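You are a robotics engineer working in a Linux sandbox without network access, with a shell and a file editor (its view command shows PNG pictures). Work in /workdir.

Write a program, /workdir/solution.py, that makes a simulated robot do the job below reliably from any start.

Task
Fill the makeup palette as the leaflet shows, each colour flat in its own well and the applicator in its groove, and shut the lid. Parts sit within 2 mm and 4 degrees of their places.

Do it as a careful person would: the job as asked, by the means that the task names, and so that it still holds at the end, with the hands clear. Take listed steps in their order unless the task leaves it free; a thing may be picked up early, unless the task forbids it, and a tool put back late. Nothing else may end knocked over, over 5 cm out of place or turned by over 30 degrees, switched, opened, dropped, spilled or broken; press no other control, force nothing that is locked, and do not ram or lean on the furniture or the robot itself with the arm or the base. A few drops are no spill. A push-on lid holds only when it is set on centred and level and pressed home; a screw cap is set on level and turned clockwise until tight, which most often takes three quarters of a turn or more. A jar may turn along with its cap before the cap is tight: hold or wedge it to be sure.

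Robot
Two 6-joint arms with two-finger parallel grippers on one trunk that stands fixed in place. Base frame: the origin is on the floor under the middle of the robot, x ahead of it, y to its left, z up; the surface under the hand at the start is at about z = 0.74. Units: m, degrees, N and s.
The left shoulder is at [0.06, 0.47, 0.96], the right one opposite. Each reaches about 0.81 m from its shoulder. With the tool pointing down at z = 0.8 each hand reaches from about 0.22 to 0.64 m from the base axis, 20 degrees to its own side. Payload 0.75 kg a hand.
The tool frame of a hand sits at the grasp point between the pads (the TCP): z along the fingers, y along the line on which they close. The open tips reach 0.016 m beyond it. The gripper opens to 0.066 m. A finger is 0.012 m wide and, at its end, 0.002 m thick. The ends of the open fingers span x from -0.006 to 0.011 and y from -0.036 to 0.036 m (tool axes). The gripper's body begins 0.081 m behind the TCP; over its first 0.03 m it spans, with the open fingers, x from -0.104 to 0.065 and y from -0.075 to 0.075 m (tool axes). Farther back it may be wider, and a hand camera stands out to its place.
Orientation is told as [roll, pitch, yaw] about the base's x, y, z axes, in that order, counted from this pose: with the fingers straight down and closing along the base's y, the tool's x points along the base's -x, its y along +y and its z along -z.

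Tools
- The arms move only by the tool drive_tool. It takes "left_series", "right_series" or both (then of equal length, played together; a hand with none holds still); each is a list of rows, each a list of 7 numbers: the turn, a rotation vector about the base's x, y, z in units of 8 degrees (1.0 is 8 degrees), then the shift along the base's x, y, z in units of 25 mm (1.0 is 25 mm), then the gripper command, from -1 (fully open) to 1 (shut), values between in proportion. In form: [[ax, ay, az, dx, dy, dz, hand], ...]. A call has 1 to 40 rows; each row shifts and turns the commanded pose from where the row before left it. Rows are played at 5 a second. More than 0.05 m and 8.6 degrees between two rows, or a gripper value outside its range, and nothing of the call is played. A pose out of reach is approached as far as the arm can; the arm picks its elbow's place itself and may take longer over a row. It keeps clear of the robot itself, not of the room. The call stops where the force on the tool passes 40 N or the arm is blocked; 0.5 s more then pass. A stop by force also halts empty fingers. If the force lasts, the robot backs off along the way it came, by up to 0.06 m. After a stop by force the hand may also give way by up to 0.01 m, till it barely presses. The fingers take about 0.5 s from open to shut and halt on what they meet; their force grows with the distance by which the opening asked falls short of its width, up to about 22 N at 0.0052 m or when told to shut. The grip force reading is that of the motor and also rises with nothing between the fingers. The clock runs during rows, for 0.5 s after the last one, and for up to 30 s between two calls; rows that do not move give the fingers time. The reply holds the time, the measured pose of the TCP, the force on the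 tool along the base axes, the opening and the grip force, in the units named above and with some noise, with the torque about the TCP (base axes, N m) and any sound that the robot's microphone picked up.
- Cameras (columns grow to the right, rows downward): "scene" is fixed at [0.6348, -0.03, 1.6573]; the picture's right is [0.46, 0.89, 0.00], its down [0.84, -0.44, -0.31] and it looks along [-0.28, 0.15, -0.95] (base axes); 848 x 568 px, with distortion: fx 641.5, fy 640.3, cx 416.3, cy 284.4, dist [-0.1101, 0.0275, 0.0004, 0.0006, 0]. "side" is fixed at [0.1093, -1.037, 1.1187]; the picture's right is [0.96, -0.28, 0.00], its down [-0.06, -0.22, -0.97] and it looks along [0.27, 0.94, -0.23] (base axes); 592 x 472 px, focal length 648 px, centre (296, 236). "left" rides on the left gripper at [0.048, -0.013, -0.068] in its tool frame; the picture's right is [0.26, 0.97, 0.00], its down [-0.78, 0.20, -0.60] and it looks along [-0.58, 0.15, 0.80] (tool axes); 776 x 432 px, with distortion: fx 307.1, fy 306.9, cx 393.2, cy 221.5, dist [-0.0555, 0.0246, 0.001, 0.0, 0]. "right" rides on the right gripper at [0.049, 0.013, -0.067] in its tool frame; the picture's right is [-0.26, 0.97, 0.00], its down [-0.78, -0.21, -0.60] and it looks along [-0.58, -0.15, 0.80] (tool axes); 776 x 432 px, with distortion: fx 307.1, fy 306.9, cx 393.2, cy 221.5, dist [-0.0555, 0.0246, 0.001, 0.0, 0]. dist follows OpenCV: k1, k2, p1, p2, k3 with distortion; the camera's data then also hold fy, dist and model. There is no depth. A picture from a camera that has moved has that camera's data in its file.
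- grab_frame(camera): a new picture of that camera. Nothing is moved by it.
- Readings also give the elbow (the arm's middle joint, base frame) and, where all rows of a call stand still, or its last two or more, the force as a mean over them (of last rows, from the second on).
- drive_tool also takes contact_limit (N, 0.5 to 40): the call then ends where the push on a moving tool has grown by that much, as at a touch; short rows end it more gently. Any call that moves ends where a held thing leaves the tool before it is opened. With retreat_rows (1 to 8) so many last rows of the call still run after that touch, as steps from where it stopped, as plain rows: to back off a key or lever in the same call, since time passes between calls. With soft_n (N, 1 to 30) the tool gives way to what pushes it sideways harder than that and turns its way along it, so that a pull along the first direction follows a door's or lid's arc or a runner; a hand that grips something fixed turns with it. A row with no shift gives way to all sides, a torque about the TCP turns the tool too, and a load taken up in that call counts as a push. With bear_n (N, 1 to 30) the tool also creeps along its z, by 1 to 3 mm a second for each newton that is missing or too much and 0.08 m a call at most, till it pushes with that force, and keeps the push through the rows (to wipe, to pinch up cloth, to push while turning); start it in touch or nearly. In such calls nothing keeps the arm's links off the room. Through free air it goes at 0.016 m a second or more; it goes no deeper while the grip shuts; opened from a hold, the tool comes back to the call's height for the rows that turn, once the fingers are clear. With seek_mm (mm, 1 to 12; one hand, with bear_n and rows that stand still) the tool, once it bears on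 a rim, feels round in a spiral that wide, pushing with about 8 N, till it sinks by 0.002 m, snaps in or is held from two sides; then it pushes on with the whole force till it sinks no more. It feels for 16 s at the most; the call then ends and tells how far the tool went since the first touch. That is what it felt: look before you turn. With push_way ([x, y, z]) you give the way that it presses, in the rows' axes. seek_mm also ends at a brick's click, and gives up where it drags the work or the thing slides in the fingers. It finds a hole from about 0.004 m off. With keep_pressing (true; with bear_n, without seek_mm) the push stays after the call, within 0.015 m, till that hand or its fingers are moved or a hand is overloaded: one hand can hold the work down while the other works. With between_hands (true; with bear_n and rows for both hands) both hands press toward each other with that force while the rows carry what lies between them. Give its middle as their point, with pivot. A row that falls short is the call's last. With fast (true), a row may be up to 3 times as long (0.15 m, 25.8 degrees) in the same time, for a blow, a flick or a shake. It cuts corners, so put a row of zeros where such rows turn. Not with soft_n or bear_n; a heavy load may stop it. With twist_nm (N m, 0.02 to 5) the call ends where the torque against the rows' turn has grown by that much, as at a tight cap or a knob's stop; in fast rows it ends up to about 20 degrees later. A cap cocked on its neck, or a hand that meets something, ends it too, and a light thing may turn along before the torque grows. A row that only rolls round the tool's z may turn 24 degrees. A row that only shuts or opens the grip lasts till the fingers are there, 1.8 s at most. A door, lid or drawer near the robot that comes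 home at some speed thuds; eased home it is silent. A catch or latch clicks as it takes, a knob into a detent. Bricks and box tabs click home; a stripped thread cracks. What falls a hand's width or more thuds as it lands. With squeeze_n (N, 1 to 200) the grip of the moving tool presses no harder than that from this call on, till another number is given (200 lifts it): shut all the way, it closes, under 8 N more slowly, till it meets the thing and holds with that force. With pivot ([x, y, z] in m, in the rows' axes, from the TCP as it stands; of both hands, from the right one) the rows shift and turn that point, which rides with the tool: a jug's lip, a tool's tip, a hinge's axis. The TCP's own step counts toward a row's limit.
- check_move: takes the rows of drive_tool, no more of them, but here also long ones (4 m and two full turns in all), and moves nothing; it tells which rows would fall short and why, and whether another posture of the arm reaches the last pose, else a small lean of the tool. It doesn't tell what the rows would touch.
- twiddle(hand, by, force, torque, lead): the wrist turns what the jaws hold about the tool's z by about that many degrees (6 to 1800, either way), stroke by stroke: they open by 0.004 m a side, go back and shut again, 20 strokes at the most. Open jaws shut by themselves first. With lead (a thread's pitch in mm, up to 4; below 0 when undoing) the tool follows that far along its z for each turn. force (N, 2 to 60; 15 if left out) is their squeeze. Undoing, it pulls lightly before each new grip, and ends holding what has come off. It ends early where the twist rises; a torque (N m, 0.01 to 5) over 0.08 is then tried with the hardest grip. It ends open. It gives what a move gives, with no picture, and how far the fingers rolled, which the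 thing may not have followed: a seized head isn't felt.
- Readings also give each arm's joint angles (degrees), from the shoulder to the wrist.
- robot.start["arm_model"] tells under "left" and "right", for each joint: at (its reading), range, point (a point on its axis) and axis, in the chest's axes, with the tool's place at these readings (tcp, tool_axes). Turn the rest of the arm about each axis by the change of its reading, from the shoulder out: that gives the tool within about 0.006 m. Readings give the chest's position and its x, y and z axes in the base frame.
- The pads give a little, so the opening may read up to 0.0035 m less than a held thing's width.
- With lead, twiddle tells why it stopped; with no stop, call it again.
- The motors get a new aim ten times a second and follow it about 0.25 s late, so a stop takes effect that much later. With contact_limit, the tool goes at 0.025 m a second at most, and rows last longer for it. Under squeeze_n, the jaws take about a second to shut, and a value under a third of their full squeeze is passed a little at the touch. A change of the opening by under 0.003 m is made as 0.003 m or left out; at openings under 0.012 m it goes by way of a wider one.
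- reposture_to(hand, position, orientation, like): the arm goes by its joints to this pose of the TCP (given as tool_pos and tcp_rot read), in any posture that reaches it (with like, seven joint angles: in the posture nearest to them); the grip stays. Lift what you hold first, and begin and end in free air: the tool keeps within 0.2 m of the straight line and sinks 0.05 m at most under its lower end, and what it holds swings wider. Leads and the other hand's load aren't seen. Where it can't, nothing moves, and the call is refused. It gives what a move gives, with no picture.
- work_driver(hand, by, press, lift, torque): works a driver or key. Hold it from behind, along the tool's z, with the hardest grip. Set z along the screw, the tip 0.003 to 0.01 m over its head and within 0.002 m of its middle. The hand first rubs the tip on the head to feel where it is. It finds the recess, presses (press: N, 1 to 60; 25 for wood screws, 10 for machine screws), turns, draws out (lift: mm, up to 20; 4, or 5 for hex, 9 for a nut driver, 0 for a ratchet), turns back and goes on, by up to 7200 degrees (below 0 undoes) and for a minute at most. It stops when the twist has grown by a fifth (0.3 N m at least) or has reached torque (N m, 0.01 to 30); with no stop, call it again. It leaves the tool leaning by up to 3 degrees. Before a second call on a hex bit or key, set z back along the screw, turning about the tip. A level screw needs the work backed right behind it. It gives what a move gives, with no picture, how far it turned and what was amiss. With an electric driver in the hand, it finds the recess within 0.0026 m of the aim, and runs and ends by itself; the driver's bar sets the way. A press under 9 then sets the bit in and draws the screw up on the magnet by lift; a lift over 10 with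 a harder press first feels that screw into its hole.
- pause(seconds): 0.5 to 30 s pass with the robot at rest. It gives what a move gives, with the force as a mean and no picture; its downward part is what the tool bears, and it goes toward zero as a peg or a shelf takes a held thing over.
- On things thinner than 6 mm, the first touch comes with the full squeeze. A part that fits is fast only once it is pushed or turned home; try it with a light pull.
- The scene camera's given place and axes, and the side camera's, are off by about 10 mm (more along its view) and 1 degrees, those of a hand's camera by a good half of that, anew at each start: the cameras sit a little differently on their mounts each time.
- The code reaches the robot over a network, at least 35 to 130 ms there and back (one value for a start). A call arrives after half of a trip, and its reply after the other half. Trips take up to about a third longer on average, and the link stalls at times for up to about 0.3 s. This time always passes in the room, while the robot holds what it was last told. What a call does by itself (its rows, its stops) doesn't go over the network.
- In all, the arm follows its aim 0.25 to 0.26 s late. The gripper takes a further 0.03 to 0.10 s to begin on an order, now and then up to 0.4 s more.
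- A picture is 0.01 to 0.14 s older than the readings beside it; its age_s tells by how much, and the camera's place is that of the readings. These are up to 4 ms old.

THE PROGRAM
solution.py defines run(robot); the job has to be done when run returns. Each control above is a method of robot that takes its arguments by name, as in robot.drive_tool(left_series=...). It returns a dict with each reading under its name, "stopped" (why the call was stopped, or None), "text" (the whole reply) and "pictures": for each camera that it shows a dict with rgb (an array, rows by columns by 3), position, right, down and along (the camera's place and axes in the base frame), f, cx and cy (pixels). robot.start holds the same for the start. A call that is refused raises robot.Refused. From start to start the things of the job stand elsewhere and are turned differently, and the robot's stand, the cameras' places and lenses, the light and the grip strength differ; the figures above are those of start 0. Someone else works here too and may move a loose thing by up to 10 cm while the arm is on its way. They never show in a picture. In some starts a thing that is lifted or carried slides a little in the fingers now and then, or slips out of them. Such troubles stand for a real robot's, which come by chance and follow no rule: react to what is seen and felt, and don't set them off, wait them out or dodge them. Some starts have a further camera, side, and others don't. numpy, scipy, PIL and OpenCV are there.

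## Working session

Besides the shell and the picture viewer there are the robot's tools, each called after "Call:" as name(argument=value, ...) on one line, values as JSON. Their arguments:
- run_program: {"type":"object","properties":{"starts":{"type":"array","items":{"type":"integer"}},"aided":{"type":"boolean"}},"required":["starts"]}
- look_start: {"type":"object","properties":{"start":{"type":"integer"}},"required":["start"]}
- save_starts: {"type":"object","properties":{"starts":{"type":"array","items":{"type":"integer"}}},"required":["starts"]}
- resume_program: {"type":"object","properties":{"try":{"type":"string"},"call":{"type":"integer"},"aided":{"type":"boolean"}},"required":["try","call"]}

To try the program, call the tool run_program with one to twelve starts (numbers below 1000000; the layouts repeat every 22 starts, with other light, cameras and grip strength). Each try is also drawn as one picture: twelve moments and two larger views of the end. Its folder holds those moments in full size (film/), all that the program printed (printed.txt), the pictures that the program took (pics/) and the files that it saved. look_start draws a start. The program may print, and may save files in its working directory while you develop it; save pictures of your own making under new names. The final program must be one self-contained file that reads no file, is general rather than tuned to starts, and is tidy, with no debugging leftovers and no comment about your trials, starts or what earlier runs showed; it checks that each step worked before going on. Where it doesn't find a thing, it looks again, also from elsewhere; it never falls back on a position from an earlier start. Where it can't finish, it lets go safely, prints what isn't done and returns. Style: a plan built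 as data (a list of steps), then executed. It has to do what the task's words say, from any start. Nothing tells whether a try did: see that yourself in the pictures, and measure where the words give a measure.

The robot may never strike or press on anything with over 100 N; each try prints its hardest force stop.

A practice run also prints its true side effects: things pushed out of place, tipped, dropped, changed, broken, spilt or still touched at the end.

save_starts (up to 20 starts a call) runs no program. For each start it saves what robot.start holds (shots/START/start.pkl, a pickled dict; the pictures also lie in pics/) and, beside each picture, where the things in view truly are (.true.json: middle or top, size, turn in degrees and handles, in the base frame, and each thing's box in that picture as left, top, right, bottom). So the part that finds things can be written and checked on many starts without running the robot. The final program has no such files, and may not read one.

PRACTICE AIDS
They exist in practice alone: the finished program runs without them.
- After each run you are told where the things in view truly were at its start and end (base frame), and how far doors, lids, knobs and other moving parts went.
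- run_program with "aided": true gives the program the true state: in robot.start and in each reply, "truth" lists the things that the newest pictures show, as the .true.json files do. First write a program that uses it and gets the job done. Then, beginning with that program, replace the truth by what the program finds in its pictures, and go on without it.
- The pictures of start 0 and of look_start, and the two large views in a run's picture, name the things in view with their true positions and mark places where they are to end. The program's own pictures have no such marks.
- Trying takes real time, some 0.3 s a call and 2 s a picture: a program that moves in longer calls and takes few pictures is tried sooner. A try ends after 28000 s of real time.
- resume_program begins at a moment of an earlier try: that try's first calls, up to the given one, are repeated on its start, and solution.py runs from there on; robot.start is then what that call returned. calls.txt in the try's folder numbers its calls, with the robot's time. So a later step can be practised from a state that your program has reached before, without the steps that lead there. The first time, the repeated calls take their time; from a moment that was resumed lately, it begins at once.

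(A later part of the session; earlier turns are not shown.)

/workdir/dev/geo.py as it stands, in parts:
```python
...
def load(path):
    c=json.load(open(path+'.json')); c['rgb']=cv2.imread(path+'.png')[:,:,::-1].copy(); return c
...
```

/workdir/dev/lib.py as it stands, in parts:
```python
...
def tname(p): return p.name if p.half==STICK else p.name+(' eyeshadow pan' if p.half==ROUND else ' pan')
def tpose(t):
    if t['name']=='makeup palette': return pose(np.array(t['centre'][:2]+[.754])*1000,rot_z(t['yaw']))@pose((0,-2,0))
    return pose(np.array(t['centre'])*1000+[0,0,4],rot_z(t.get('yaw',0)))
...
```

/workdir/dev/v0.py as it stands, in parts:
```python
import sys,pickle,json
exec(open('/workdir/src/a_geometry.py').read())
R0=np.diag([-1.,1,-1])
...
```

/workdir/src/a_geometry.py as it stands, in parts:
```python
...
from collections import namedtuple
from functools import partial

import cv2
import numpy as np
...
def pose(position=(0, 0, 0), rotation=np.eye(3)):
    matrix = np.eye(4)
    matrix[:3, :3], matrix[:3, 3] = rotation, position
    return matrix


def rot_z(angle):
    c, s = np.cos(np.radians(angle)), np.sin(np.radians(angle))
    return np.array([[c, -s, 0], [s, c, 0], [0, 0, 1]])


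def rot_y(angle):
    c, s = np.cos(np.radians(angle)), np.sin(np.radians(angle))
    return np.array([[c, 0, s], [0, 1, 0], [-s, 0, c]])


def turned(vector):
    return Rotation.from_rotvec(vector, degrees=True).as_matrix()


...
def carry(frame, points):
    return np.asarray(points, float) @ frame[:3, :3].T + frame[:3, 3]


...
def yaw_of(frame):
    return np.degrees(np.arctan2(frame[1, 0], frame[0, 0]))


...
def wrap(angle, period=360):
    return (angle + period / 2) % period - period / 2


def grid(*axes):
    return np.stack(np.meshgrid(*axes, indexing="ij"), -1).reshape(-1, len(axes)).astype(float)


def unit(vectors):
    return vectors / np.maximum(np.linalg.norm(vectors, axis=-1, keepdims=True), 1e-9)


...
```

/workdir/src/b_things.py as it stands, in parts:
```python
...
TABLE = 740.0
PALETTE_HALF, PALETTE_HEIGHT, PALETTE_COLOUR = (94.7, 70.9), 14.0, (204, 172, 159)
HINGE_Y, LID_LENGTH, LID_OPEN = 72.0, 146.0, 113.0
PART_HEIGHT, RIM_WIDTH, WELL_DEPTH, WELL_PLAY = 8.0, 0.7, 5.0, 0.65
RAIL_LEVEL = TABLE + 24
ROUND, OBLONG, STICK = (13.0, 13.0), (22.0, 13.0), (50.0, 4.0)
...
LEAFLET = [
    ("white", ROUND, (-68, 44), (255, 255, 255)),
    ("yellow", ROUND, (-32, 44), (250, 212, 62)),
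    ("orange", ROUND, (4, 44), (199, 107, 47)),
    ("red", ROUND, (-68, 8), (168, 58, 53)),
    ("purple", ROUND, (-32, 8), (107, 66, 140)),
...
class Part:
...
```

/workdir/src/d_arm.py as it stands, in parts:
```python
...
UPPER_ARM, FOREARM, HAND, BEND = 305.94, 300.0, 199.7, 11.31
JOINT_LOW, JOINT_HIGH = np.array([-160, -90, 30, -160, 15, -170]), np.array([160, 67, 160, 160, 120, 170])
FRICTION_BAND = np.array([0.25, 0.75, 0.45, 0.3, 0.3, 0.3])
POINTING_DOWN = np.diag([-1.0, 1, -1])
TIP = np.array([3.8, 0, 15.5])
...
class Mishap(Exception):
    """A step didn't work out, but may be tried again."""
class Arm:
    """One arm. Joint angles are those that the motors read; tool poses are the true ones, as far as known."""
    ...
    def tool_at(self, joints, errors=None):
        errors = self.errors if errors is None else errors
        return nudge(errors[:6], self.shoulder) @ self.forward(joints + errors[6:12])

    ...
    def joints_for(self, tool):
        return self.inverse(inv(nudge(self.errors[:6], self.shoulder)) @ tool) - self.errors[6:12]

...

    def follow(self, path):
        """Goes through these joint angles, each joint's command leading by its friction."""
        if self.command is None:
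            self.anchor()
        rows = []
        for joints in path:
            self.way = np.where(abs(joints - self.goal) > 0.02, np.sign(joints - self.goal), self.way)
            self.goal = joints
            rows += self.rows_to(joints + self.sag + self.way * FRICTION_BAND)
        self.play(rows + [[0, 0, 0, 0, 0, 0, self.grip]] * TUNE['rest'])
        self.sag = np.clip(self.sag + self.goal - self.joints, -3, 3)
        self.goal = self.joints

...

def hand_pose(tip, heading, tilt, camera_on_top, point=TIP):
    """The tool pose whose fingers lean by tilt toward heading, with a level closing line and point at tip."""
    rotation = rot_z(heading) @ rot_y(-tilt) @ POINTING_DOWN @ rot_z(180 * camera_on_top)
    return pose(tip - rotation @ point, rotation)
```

View /workdir/tmp/m.png

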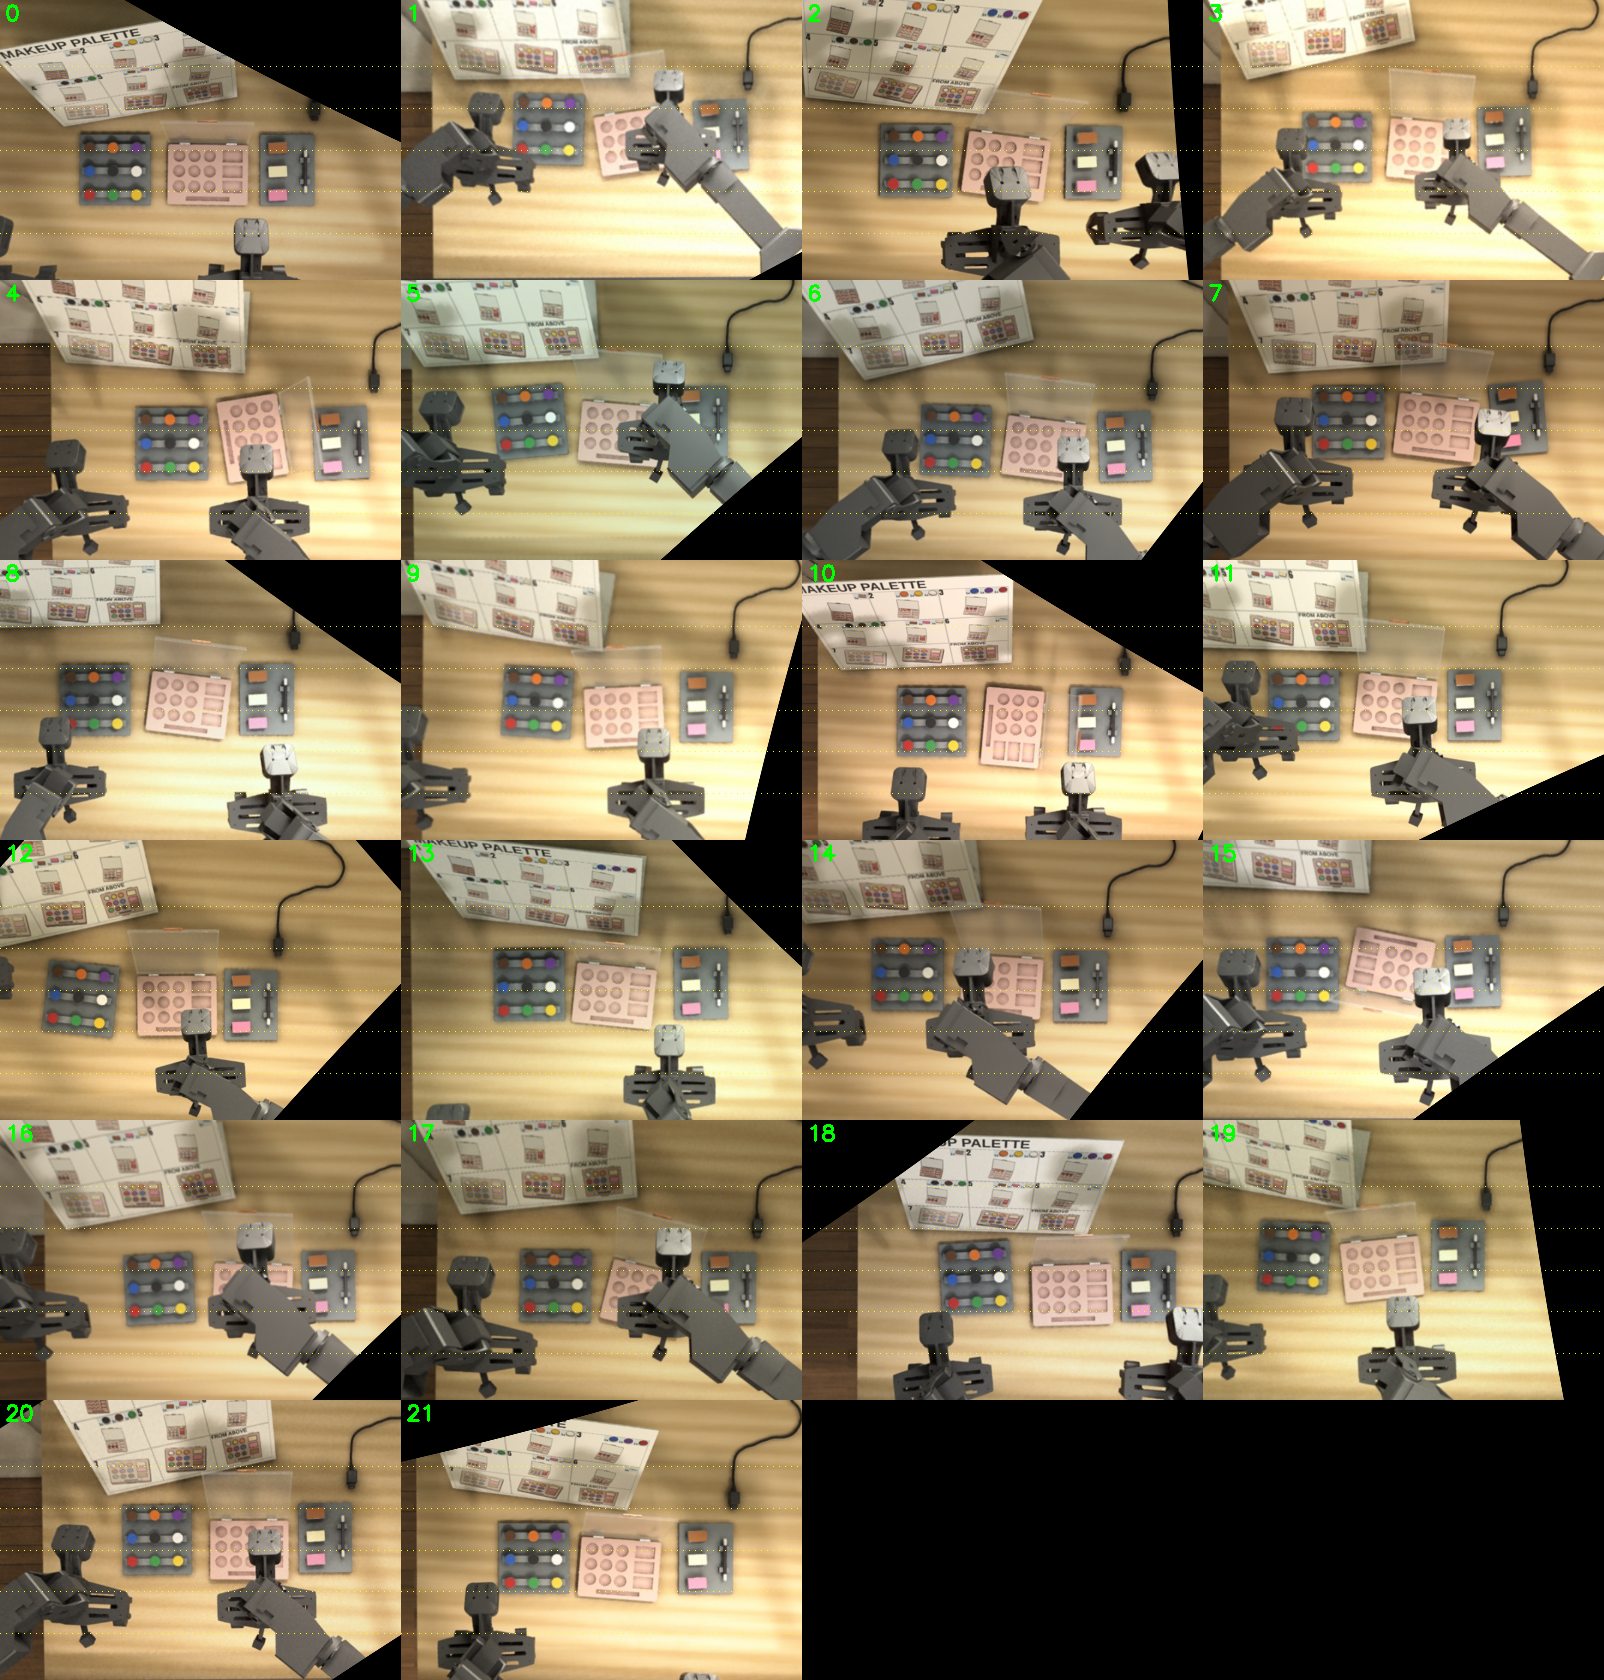

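```bash
cd /workdir; python - <<'E'
s=open('src/d_arm.py').read()
a=s.index("def hand_pose(")
s=s[:a].rstrip()+"\n"
open('src/d_arm.py','w').write(s)
E
cat > src/f_routes.py <<'E'


# ---------------------------------------------------------------- grasps and routes

GRIP_DEPTH = 4.5
TRAVEL_LEVEL = RAIL_LEVEL + 20

Stance = namedtuple("Stance", "arm camera_on_top tilt heading")


def grip_point(stance):
    """The place near the fingertips' lowest corner that takes hold, in the tool frame."""
    return TIP + (-4.3 if stance.camera_on_top else 4.3, 0, 0)


def hand_pose(stance, place):
    """The tool pose whose fingers lean by the tilt toward the heading, close level and have their grip at place."""
    rotation = rot_z(stance.heading) @ rot_y(-stance.tilt) @ POINTING_DOWN @ rot_z(180 * stance.camera_on_top)
    return pose(place - rotation @ grip_point(stance), rotation)


def box_points(*ranges):
    points = grid(*(np.linspace(low, high, int((high - low) / 16) + 2) for low, high in ranges))
    return points[np.isclose(points[..., None], ranges).any((1, 2))]


HAND_POINTS = np.vstack([box_points((-28, 28), (-75, 75), (-100, -76)), box_points((-35, 35), (-35, 35), (-240, -100)),
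                         box_points((-112, -55), (-23, 23), (-150, -103)), box_points((44, 66), (-26, 26), (-88, -66)),
                         box_points((-33, 33), (-55, 55), (-76, -45))])
FINGER_POINTS = np.vstack([grid((-1.5, 9), (-25, 0, 25), [15.5]), grid((-11, 14), (-35, 0, 35), [-12])])


class Room:
    """What the hands must keep clear of: the things on the table, the open lid and the leaflet behind them."""

    def __init__(self):
        self.lid, self.back = None, np.inf

    def clearance(self, tool):
        hand, fingers = carry(tool, HAND_POINTS), carry(tool, FINGER_POINTS)
        points = np.vstack([hand, fingers])
        gaps = [hand[:, 2].min() - RAIL_LEVEL + 10, (self.back + 0.3 * (points[:, 2] - TABLE) - points[:, 0]).min()]
        if self.lid is not None:
            beyond = abs(carry(inv(self.lid), points) + (0, LID_LENGTH / 2, 0)) - (PALETTE_HALF[0], LID_LENGTH / 2, 4)
            gaps.append(norm(np.maximum(beyond, 0), axis=1).min())
        return min(gaps)

    def strain(self, stance, place, heights=(0, 30)):
        """How awkward it is to stand so at these heights over the place; infinite where it can't be done."""
        total = ((stance.tilt + (-28 if stance.camera_on_top else 28)) / 22) ** 2
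        for height in heights:
            tool = hand_pose(stance, place + np.array([0, 0, height]))
            joints = stance.arm.joints_for(tool)
            margins = np.minimum(joints - JOINT_LOW, JOINT_HIGH - joints)
            gap = self.clearance(tool) if margins.min() > 3 else 0
            if gap < 6:
                return np.inf
            total += (np.square(np.maximum(18 - margins, 0) / 15).sum() + (max(28 - gap, 0) / 10) ** 2) / len(heights)
        return total

    def route(self, arm, goal, level=TRAVEL_LEVEL):
        """Joint angles along a clear way to the goal, kept as low as it can be."""
        ends = arm.tool, goal
        needed = min(18, *(self.clearance(end) - 3 for end in ends))
        detours = sorted(grid((0, 40, 110, 180), (0, 50, 110, 180), (0, 1)), key=lambda detour: detour @ (1.5, 1, 1))
        for rise, retreat, homeward in detours:
            vias = []
            for end in ends:
                back = (arm.shoulder - end[:3, 3] if homeward else -end[:3, 2]) * (1, 1, 0)
                lift = max(level + rise - carry(end, TIP)[2], 0)
                vias.append(pose(retreat * unit(back) + (0, 0, lift)) @ end)
            corners = [ends[0], *vias, goal]
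            path = [joints for start, end in zip(corners, corners[1:]) for joints in arm.line(start, end)]
            if arm.can_follow(path) and all(self.clearance(arm.tool_at(joints)) >= needed for joints in path):
                return path
        raise Mishap(f"the {arm.name} arm has no clear way")


def lid_frame(palette, angle):
    """The frame on the hinge from which the lid runs along -y."""
    return palette @ pose((0, HINGE_Y, LID_RISE), turned((-angle, 0, 0)))


def best_grasp(room, arms, part, source, target):
    """The least awkward stances for taking the part at the source pose and setting it down at the target pose."""
    turn = yaw_of(target) - yaw_of(source)
    headings = {ROUND: np.arange(0, 360, 10), OBLONG: np.arange(0, 360, 90), STICK: np.arange(0, 360, 180)}[part.half]
    best, choice = np.inf, None
    for arm, camera_on_top, tilt in product(arms, (True, False), (10, 18, 26, 34, 40)):
        costs, joints, stances = [], [], []
        for frame, start in ((source, yaw_of(source)), (target, yaw_of(source) + turn)):
            stances.append([Stance(arm, camera_on_top, tilt, start + heading) for heading in headings])
            costs.append(np.array([room.strain(stance, frame[:3, 3]) for stance in stances[-1]]))
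            joints.append(np.array([arm.joints_for(hand_pose(stance, frame[:3, 3])) for stance in stances[-1]]))
        swing = abs(joints[0][:, None] - joints[1]).max(2) / 90
        total = (costs[0] + abs(joints[0] - arm.joints).max(1) / 400)[:, None] + 1.5 * costs[1] + swing ** 2
        if part.half != ROUND:
            total[(headings[:, None] - headings) % 180 != 0] = np.inf
        i, j = np.unravel_index(total.argmin(), total.shape)
        if total[i, j] < best:
            best, choice = total[i, j], (stances[0][i], stances[1][j])
    return best, choice
E
python - <<'E'
s=open('/workdir/src/a_geometry.py').read()
s=s.replace("from functools import partial\n","from functools import partial\nfrom itertools import product\n")
open('/workdir/src/a_geometry.py','w').write(s)
s=open('/workdir/src/b_things.py').read()
s=s.replace("HINGE_Y, LID_LENGTH, LID_OPEN = 72.0, 146.0, 113.0","HINGE_Y, LID_RISE, LID_LENGTH, LID_OPEN = 72.0, 2.0, 146.0, 113.0")
open('/workdir/src/b_things.py','w').write(s)
s=open('/workdir/src/d_arm.py').read()
s=s.replace('''    def follow(self, path):''','''    def line(self, start, end, stride=24):
        """Joint angles that take the fingertips straight from one pose to another, slower toward both ends."""
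        first, last = self.joints_for(start), self.joints_for(end)
        tips = carry(start, TIP), carry(end, TIP)
        size = max(norm(tips[1] - tips[0]) / stride, abs(last - first).max() / 6)
        path = []
        for share in 0.5 - 0.5 * np.cos(np.linspace(0, np.pi, int(np.ceil(1.6 * size + 2 * size ** 0.5)) + 1)[1:]):
            tool = self.tool_at(first + share * (last - first))
            path.append(self.joints_for(pose(tips[0] + share * (tips[1] - tips[0]) - carry(tool, TIP)) @ tool))
        return path

    def can_follow(self, path):
        low, high = np.minimum(JOINT_LOW, self.joints - 1), np.maximum(JOINT_HIGH, self.joints + 1)
        return np.all((path >= low) & (path <= high)) and abs(np.diff([self.joints, *path], axis=0)).max() < 20

    def follow(self, path):''')
open('/workdir/src/d_arm.py','w').write(s)
E
cat > dev/w1.py <<'E'
exec(open('/workdir/dev/lib.py').read())
for s in map(int,sys.argv[1:]) if sys.argv[1:] else range(22):
    f=f'shots/{s}/start.pkl'; S=pickle.load(open(f,'rb')); tr={}
    for g in glob.glob(f'shots/{s}/pics/*.true.json'): tr.update({t['name']:t for t in json.load(open(g))['things']})
    class Rb: start=S
    arms=[Arm(Rb,h) for h in ('left','right')]; parts=[Part(*r) for r in LEAFLET]; W=tpose(tr['makeup palette'])
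    room=Room(); room.lid=lid_frame(W,LID_OPEN); room.back=max(tpose(tr[tname(p)])[0,3] for p in parts[:9] if tname(p) in tr)+45
    if s==15: room.back=700
    out=[]; t0=time.time()
    for p in parts:
        if tname(p) not in tr: out.append('?'); continue
        src=tpose(tr[tname(p)]); c,g=best_grasp(room,arms,p,src,W@p.seat)
        if g is None: out.append('NONE'); continue
        a=g[0].arm; A=hand_pose(g[0],src[:3,3]); B=hand_pose(g[1],(W@p.seat)[:3,3]+[0,0,15])
        class Fake(Arm): joints=a.joints_for(A)
        a.__class__=Fake
        try: path=room.route(a,B); r='%d'%(max(carry(a.tool_at(q),TIP)[2] for q in path)-TRAVEL_LEVEL+.5)
        except Mishap: r='X'
        a.__class__=Arm
        out.append('%s%s%d:%d>%d(%.0f,%s)'%(a.name[0],'T' if g[0].camera_on_top else 'u',g[0].tilt,wrap(g[0].heading),wrap(g[1].heading),c,r))
    print(s,round(yaw_of(W)),' '.join(out),round(time.time()-t0,1))
E
python dev/w1.py; grep -h -A12 'palette lid' shots/0/pics/000_scene.true.json | head -40
```

```text
0 -91 lT34:20>-1(1,0) lT34:30>-1(2,0) lT34:40>-1(3,0) lT26:-80>-81(0,0) lT26:10>-11(0,0) lT26:-70>-71(1,0) lT26:-120>-111(0,0) lT26:40>-1(0,0) lT26:-90>-91(0,0) rT26:3>-1(2,0) rT26:3>-1(1,0) rT26:3>-1(1,0) rT40:0>89(5,0) 3.0
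1 -82 lT40:-12>-22(6,0) rT34:38>8(2,0) NONE lT34:-72>-72(1,0) lT40:-62>-62(2,0) NONE lT34:-82>-72(1,0) lT34:-62>-72(1,0) NONE rT26:5>8(2,0) rT26:95>98(1,0) rT26:5>8(1,0) rT10:-178>-82(3,0) 2.6
2 -97 lT34:10>-7(1,0) lT34:10>-7(2,0) lT34:30>-7(2,0) lT26:-90>-87(0,0) lT26:-60>-77(0,0) lT26:-70>-77(0,0) lT26:-130>-117(0,0) lT26:-60>-97(0,0) lT26:-90>-97(0,0) rT26:3>-7(2,0) rT26:3>-7(1,0) rT26:3>-7(1,0) rT40:0>83(5,0) 3.0
3 -95 lT40:0>-15(3,0) rT40:40>5(4,0) NONE lT34:-80>-75(1,0) lT34:-60>-65(1,0) lT40:-80>-65(3,0) lT26:-80>-75(0,0) lT34:-60>-75(1,0) lT34:-70>-65(1,0) rT26:4>-5(2,0) rT26:4>-5(1,0) rT34:4>-5(1,0) rT26:1>85(8,0) 2.7
4 -171 NONE rT26:0>-71(4,0) rT40:40>-71(6,0) rT34:40>-1(2,0) rT34:20>-11(1,0) NONE rT34:30>-1(1,0) NONE rT34:30>-1(1,0) NONE rT34:95>9(3,40) NONE rT18:2>9(2,40) 3.0
5 -95 lT34:15>-5(2,0) lT40:5>-15(4,0) NONE lT26:-85>-75(1,0) lT34:-55>-65(1,0) lT34:-65>-65(2,0) lT26:-85>-85(0,0) lT26:-65>-75(0,0) lT34:-75>-75(1,0) rT26:3>-5(2,0) rT26:3>-5(1,0) rT34:3>-5(2,0) rT10:-180>85(5,0) 2.7
6 -97 rT34:29>-7(3,0) rT34:29>-7(2,0) NONE lT34:-81>-77(1,0) lT34:-61>-67(1,0) lT40:-81>-67(3,0) lT26:-81>-77(0,0) lT34:-61>-77(1,0) lT34:-81>-77(1,0) rT18:5>-7(2,0) rT26:95>83(1,0) rT26:5>-7(1,0) rT10:-178>-97(3,0) 2.8
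7 -97 rT40:30>3(4,0) rT34:30>-7(2,0) NONE lT34:-80>-67(1,0) lT40:-60>-67(2,0) NONE lT34:-80>-77(1,0) lT34:-60>-67(1,0) lT40:-80>-67(3,0) rT26:8>-7(2,0) rT26:98>83(1,0) rT26:8>-7(2,0) rT10:5>-97(6,0) 2.6
8 -97 lT34:10>-7(1,0) lT34:10>-7(2,0) lT34:30>-7(2,0) lT26:-90>-87(0,0) lT26:-50>-67(0,0) lT26:-60>-67(0,0) lT26:-110>-107(0,0) lT26:-50>-97(0,0) lT26:-80>-87(0,0) NONE rT34:93>83(1,0) rT34:3>-7(1,0) rT40:0>83(6,0) 2.8
9 -87 lT34:17>3(2,0) lT40:-3>-17(4,0) NONE lT26:-83>-77(1,0) lT34:-63>-67(1,0) lT34:-63>-67(1,0) lT26:-83>-87(0,0) lT26:-53>-67(0,0) lT34:-73>-77(1,0) rT26:3>3(2,0) rT26:3>3(1,0) rT26:3>3(1,0) rT10:-180>93(4,0) 2.7
10 175 NONE lT40:-100>-75(5,0) lT40:-70>-95(3,0) lT34:10>-35(3,0) lT34:-60>-65(1,0) lT26:-70>-75(1,0) lT34:0>-25(2,0) lT26:-60>-65(1,0) lT26:-90>-85(0,0) NONE rT40:92>-5(3,180) NONE rT34:-1>-5(3,0) 3.1
11 -96 lT34:10>-6(2,0) lT34:20>-6(3,0) lT40:20>-16(4,0) lT26:-80>-76(0,0) lT34:-60>-66(0,0) lT34:-70>-66(1,0) lT26:-90>-86(0,0) lT26:-50>-66(0,0) lT26:-60>-66(1,0) rT34:3>-6(2,0) rT26:3>-6(1,0) rT26:3>-6(1,0) rT40:0>84(5,0) 2.7
12 -89 lT34:14>1(1,0) lT34:24>1(1,0) lT34:34>1(2,0) lT26:64>21(0,0) lT26:-66>-69(0,0) lT26:-66>-79(0,0) lT26:-106>-109(0,0) lT26:54>1(0,0) lT26:-96>-99(0,0) rT34:3>1(2,0) rT26:3>1(1,0) rT26:3>1(1,0) rT10:-180>91(4,0) 2.9
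13 -96 lT34:10>-6(2,0) lT40:0>-16(4,0) lT40:10>-36(6,0) lT26:-80>-76(1,0) lT34:-60>-66(1,0) lT34:-70>-66(1,0) lT26:-90>-86(0,0) lT26:-50>-66(0,0) lT34:-70>-76(1,0) rT26:3>-6(2,0) rT26:93>84(1,0) rT26:3>-6(1,0) rT40:0>84(5,0) 2.7
14 -94 lT34:10>-4(2,0) lT40:20>-4(3,0) lT40:10>-24(5,0) lT26:-80>-74(0,0) lT34:-60>-64(1,0) lT34:-60>-64(1,0) lT26:-80>-84(0,0) lT26:-50>-64(0,0) lT34:-70>-74(1,0) rT34:3>-4(2,0) rT26:3>-4(1,0) rT26:93>86(1,0) rT18:-180>86(4,0) 2.6
15 79 NONE NONE NONE NONE NONE NONE NONE NONE lT40:-80>-71(4,40) NONE NONE NONE NONE 2.5
16 -93 rT34:32>-3(2,0) rT34:22>-3(2,0) NONE lT34:-88>-83(1,0) lT34:-68>-73(1,0) lT40:-88>-63(4,0) lT26:-88>-83(0,0) lT34:-68>-83(1,0) lT34:-78>-73(2,0) rT18:3>-3(2,0) rT26:93>87(1,0) rT26:3>-3(1,0) rT18:0>-93(3,0) 2.8
17 -104 rT34:30>-14(2,0) rT34:20>-14(2,0) NONE lT34:-90>-84(1,0) lT34:-60>-74(1,0) lT34:0>-44(3,0) lT26:-90>-84(0,0) lT26:-60>-74(1,0) lT34:-80>-74(1,0) rT18:3>-14(2,0) rT26:93>76(1,0) NONE rT18:0>-104(3,0) 2.8
18 -88 rT34:23>2(2,0) rT34:13>2(2,0) NONE rT34:73>82(2,0) rT40:13>-8(3,0) NONE rT26:73>82(1,0) lT40:-67>-78(3,0) rT34:73>92(2,0) rT18:3>2(3,0) rT26:93>92(1,0) rT26:93>92(1,0) rT10:-180>-88(2,0) 2.8
19 -85 lT34:16>5(1,0) lT34:26>5(2,0) lT34:16>5(2,0) lT26:-64>-75(0,0) lT26:-64>-65(0,0) lT26:-54>-65(0,0) lT26:-104>-105(0,0) lT26:-54>-95(0,0) lT26:-74>-85(0,0) rT40:1>5(3,0) rT34:1>5(1,0) rT34:1>5(1,0) rT40:-2>95(5,0) 2.8
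20 -91 rT40:30>-1(3,0) rT34:30>-1(2,0) NONE lT34:-80>-71(1,0) lT40:-60>-71(3,0) NONE lT34:-80>-81(1,0) lT34:-60>-71(1,0) NONE rT26:3>-1(2,0) rT26:93>89(1,0) rT26:3>-1(2,0) rT18:0>-91(3,0) 2.7
21 -94 lT34:10>-4(2,0) lT34:20>-4(2,0) lT40:20>-14(3,0) lT26:-90>-84(0,0) lT26:-60>-74(0,0) lT26:-70>-74(1,0) lT26:-110>-104(0,0) lT26:20>-14(0,0) lT26:-80>-84(0,0) rT26:3>-4(2,0) rT26:93>86(1,0) rT26:3>-4(1,0) rT10:0>-94(5,0) 3.0
{"time_s": 0.0, "things": [{"name": "makeup palette", "centre": [0.458, -0.007, 0.748], "size": [0.19, 0.146, 0.017], "yaw": -91.0, "tilt": 0, "foot_top_z": [0.74, 0.756], "box": [282, 296, 444, 441]}, {"name": "white eyeshadow pan", "centre": [0.465, 0.16, 0.76], "size": [0.026, 0.026, 0.008], "yaw": -90.0, "tilt": 0, "foot_top_z": [0.756, 0.764], "box": [459, 309, 478, 327]}, {"name": "yellow eyeshadow pan", "centre": [0.41, 0.16, 0.76], "size": [0.026, 0.026, 0.008], "yaw": -90.0, "tilt": 0, "foot_top_z": [0.756, 0.764], "box": [442, 276, 459, 295]}, {"name": "orange eyeshadow pan", "centre": [0.52, 0.215, 0.76], "size": [0.026, 0.026, 0.008], "yaw": -90.0, "tilt": 0, "foot_top_z": [0.756, 0.764], "box": [511, 325, 530, 343]}, {"name": "red eyeshadow pan", "centre": [0.41, 0.27, 0.76], "size": [0.026, 0.026, 0.008], "yaw": -90.0, "tilt": 0, "foot_top_z": [0.756, 0.764], "box": [506, 245, 524, 263]}, {"name": "purple eyeshadow pan", "centre": [0.52, 0.16, 0.76], "size": [0.026, 0.026, 0.008], "yaw": -90.0, "tilt": 0, "foot_top_z": [0.756, 0.764], "box": [478, 342, 497, 361]}, {"name": "blue eyeshadow pan", "centre": [0.465, 0.27, 0.76], "size": [0.026, 0.026, 0.008], "yaw": -90.0, "tilt": 0, "foot_top_z": [0.756, 0.764], "box": [525, 276, 543, 294]}, {"name": "green eyeshadow pan", "centre": [0.41, 0.215, 0.76], "size": [0.026, 0.026, 0.008], "yaw": -90.0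, "tilt": 0, "foot_top_z": [0.756, 0.764], "box": [474, 261, 492, 278]}, {"name": "brown eyeshadow pan", "centre": [0.52, 0.27, 0.76], "size": [0.026, 0.026, 0.008], "yaw": -90.0, "tilt": 0, "foot_top_z": [0.756, 0.764], "box": [544, 307, 562, 325]}, {"name": "black eyeshadow pan", "centre": [0.465, 0.215, 0.76], "size": [0.026, 0.026, 0.008], "yaw": -90.0, "tilt": 0, "foot_top_z": [0.756, 0.764], "box": [493, 292, 511, 311]}, {"name": "highlighter pan", "centre": [0.465, -0.17, 0.76], "size": [0.044, 0.026, 0.008], "yaw": -87.0, "tilt": 0, "foot_top_z": [0.756, 0.764], "box": [240, 408, 277, 441]}, {"name": "blusher pan", "centre": [0.41, -0.17, 0.76], "size": [0.044, 0.026, 0.008], "yaw": -87.0, "tilt": 0, "foot_top_z": [0.756, 0.764], "box": [225, 374, 261, 405]}, {"name": "bronzer pan", "centre": [0.52, -0.17, 0.76], "size": [0.044, 0.026, 0.008], "yaw": -87.0, "tilt": 0, "foot_top_z": [0.756, 0.764], "box": [257, 445, 294, 477]}, {"name": "applicator", "centre": [0.465, -0.235, 0.76], "size": [0.1, 0.008, 0.008], "yaw": 0.0, "tilt": 0, "foot_top_z": [0.756, 0.763], "box": [200, 413, 233, 481]}, {"name": "palette lid", "centre": [0.563, -0.008, 0.82], "handles": [[0.59, -0.008, 0.887]], "moves": "turns", "axis": [0.01, 1.0, 0.0], "pivot": [0.528, -0.008, 0.754], "now": 112.8, "shut_open": [0.0, 115.0], "box": [323, 382, 475, 483]}, {"name": "blusher board", "centre": [0.465, -0.195, 0.748], "size": [0.13, 0.17, 0.016], "yaw": -90.0, "tilt": 0, "foot_top_z": [0.74, 0.756], "box": [180, 360, 313, 513]}]}
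```

```bash
cd /workdir; python - <<'E'
s=open('src/d_arm.py').read()
s=s.replace("np.array([-160, -90, 30, -160, 15, -170]), np.array([160, 67, 160, 160, 120, 170])","np.array([-160, -90, 25, -160, 12, -172]), np.array([160, 69.5, 165, 160, 122, 172])")
open('src/d_arm.py','w').write(s)
s=open('src/f_routes.py').read()
s=s.replace("margins.min() > 3","margins.min() > 1.5").replace("np.maximum(18 - margins, 0) / 15","np.maximum(15 - margins, 0) / 12")
open('src/f_routes.py','w').write(s)
E
cat > dev/w2.py <<'E'
exec(open('/workdir/dev/lib.py').read())
for s in map(int,sys.argv[1:]) if sys.argv[1:] else range(22):
    f=f'shots/{s}/start.pkl'; S=pickle.load(open(f,'rb')); tr={}
    for g in glob.glob(f'shots/{s}/pics/*.true.json'): tr.update({t['name']:t for t in json.load(open(g))['things']})
    class Rb: start=S
    arms=[Arm(Rb,h) for h in ('left','right')]; parts=[Part(*r) for r in LEAFLET]; W=tpose(tr['makeup palette'])
    room=Room(); room.lid=lid_frame(W,LID_OPEN); room.back=max(tpose(tr[tname(p)])[0,3] for p in parts[:9] if tname(p) in tr)+45
    if s==15: room.back=700
    o=[[],[],[]]
    for p in parts:
        if tname(p) not in tr: continue
        hs={ROUND: np.arange(0, 360, 10), OBLONG: np.arange(0, 360, 90), STICK: np.arange(0, 360, 180)}[p.half]
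        for k,T in enumerate((tpose(tr[tname(p)]),W@p.seat)):
            o[k].append('%3.0f'%min(room.strain(Stance(a,top,t,yaw_of(T)+h),T[:3,3]) for a,top,t,h in product(arms,(True,False),(10,18,26,34,40),hs)))
        o[2].append('%3.0f'%best_grasp(room,arms,p,tpose(tr[tname(p)]),W@p.seat)[0])
    print('%2d'%s,W[:2,3].round(),'%4d'%yaw_of(W),'|',''.join(o[0]),'|',''.join(o[1]),'|',''.join(o[2]))
E
python dev/w2.py
```

```text
 0 [456.  -7.]  -91 |   0  0  0  0  0  0  0  0  0  0  0  0  0 |   1  1  1  0  0  0  0  0  0  1  0  0  0 |   1  2  2  0  0  1  0  0  0  2  1  1  4
 1 [510. -95.]  -82 |   0  0  0  0  0  0  0  0  0  0  0  0  0 |   1  1  1  0  0  0  0  0  0  1  0  0  0 |   3  2inf  1  1inf  0  1  3  2  1  1  2
 2 [454.   9.]  -97 |   0  0  0  0  0  0  0  0  0  0  0  0  0 |   1  1  1  0  0  0  0  0  0  1  0  0  0 |   1  2  2  0  0  0  0  0  0  2  1  1  4
 3 [505. -55.]  -95 |   0  0  0  0  0  0  0  0  0  0  0  0  0 |   1  1  1  0  0  0  0  0  0  1  0  0  0 |   3  3inf  1  1  2  0  0  1  2  1  1  5
 4 [ 478. -125.] -171 |   0  0  0  0  0  0  0  0  0  0  0inf  0 | inf  2  1  1  0  0  0  0  0  1  0  0  0 | inf  3  5  2  1  3  1  3  1inf  3inf  2
 5 [485. -51.]  -95 |   0  0  0  0  0  0  0  0  0  0  0  1  0 |   1  1  1  0  0  0  0  0  0  1  0  0  0 |   2  3  5  0  0  1  0  0  1  2  1  1  5
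 6 [463. -99.]  -97 |   0  0  0  0  0  0  0  0  0  0  0  0  0 |   1  1  1  0  0  0  0  0  0  1  0  0  0 |   2  2inf  1  1  2  0  0  1  2  1  1  3
 7 [501. -92.]  -97 |   0  0  0  0  0  0  0  0  0  0  0  1  0 |   1  1  1  0  0  0  0  0  0  1  0  0  0 |   3  2inf  1  2  6  0  1  2  2  1  2  5
 8 [503.  41.]  -97 |   0  0  0  0  0  0  0  0  0  0  0  0  0 |   1  1  1  0  0  0  0  0  0  1  0  0  0 |   1  2  2  0  0  0  0  0  0  3  1  1  5
 9 [490. -46.]  -87 |   0  0  0  0  0  0  0  0  0  0  0  0  0 |   1  1  1  0  0  0  0  0  0  1  0  0  0 |   2  3  6  0  0  1  0  0  1  2  1  1  4
10 [453. -34.]  175 |   0  0  0  0  0  0  0  0  0  0  0inf  0 | inf  2  1  0  0  0  0  0  0  1  0  0  0 | inf  4  3  2  1  0  1  0  0inf  3inf  2
11 [509.  -5.]  -96 |   0  0  0  0  0  0  0  0  0  0  0  0  0 |   1  1  2  0  0  0  0  0  0  1  0  0  0 |   2  2  3  0  0  1  0  0  0  2  1  1  5
12 [461.  33.]  -89 |   0  0  0  0  0  0  0  0  0  0  0  0  0 |   1  1  1  0  0  0  0  0  0  1  0  0  0 |   1  1  1  0  0  0  0  0  0  2  1  1  4
13 [490. -38.]  -96 |   0  0  0  0  0  0  0  0  0  0  0  0  0 |   1  1  1  0  0  0  0  0  0  1  0  0  0 |   2  3  5  0  0  1  0  0  0  2  1  1  5
14 [511.  -9.]  -94 |   0  0  0  0  0  0  0  0  0  0  0  0  0 |   1  1  2  0  0  0  0  0  0  1  0  0  0 |   2  2  4  0  0  1  0  0  0  2  1  0  3
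15 [538.   7.]   79 |   0  0  0  0  0  0  0  0  0  0  0  0  0 | infinfinf  0  0  1  0  0  1inf  1  7inf | infinfinfinfinfinfinf 28  2infinfinfinf
16 [ 447. -112.]  -93 |   0  0  0  0  0  0  0  0  0  0  0  0  0 |   1  1  1  0  0  0  0  0  0  1  0  0  0 |   2  2inf  1  1  3  0  1  1  2  1  1  3
17 [ 437. -100.] -104 |   0  0  0  0  0  0  0  0  0  0  0  4  0 |   1  1  1  0  0  0  0  0  0  1  0  0  0 |   2  2  7  1  1  2  0  0  1  2  1  5  3
18 [ 444. -162.]  -88 |   0  0  0  0  0  0  0  0  0  0  0  1  0 |   1  1  1  0  0  0  0  0  0  1  0  0  0 |   2  1  5  1  2inf  1  2  1  2  1  1  2
19 [497.  45.]  -85 |   0  0  0  0  0  0  0  0  0  0  0  0  0 |   1  1  1  0  0  0  0  0  0  1  0  0  0 |   1  1  2  0  0  0  0  0  0  2  1  1  5
20 [ 486. -111.]  -91 |   0  0  0  0  0  0  0  0  0  0  0  1  0 |   1  1  1  0  0  0  0  0  0  1  0  0  0 |   3  2inf  1  2inf  0  1  2  2  1  1  3
21 [441. -38.]  -94 |   0  0  0  0  0  0  0  0  0  0  0  0  0 |   1  1  1  0  0  0  0  0  0  1  0  0  0 |   1  2  3  0  0  0  0  0  0  2  1  1  4
```

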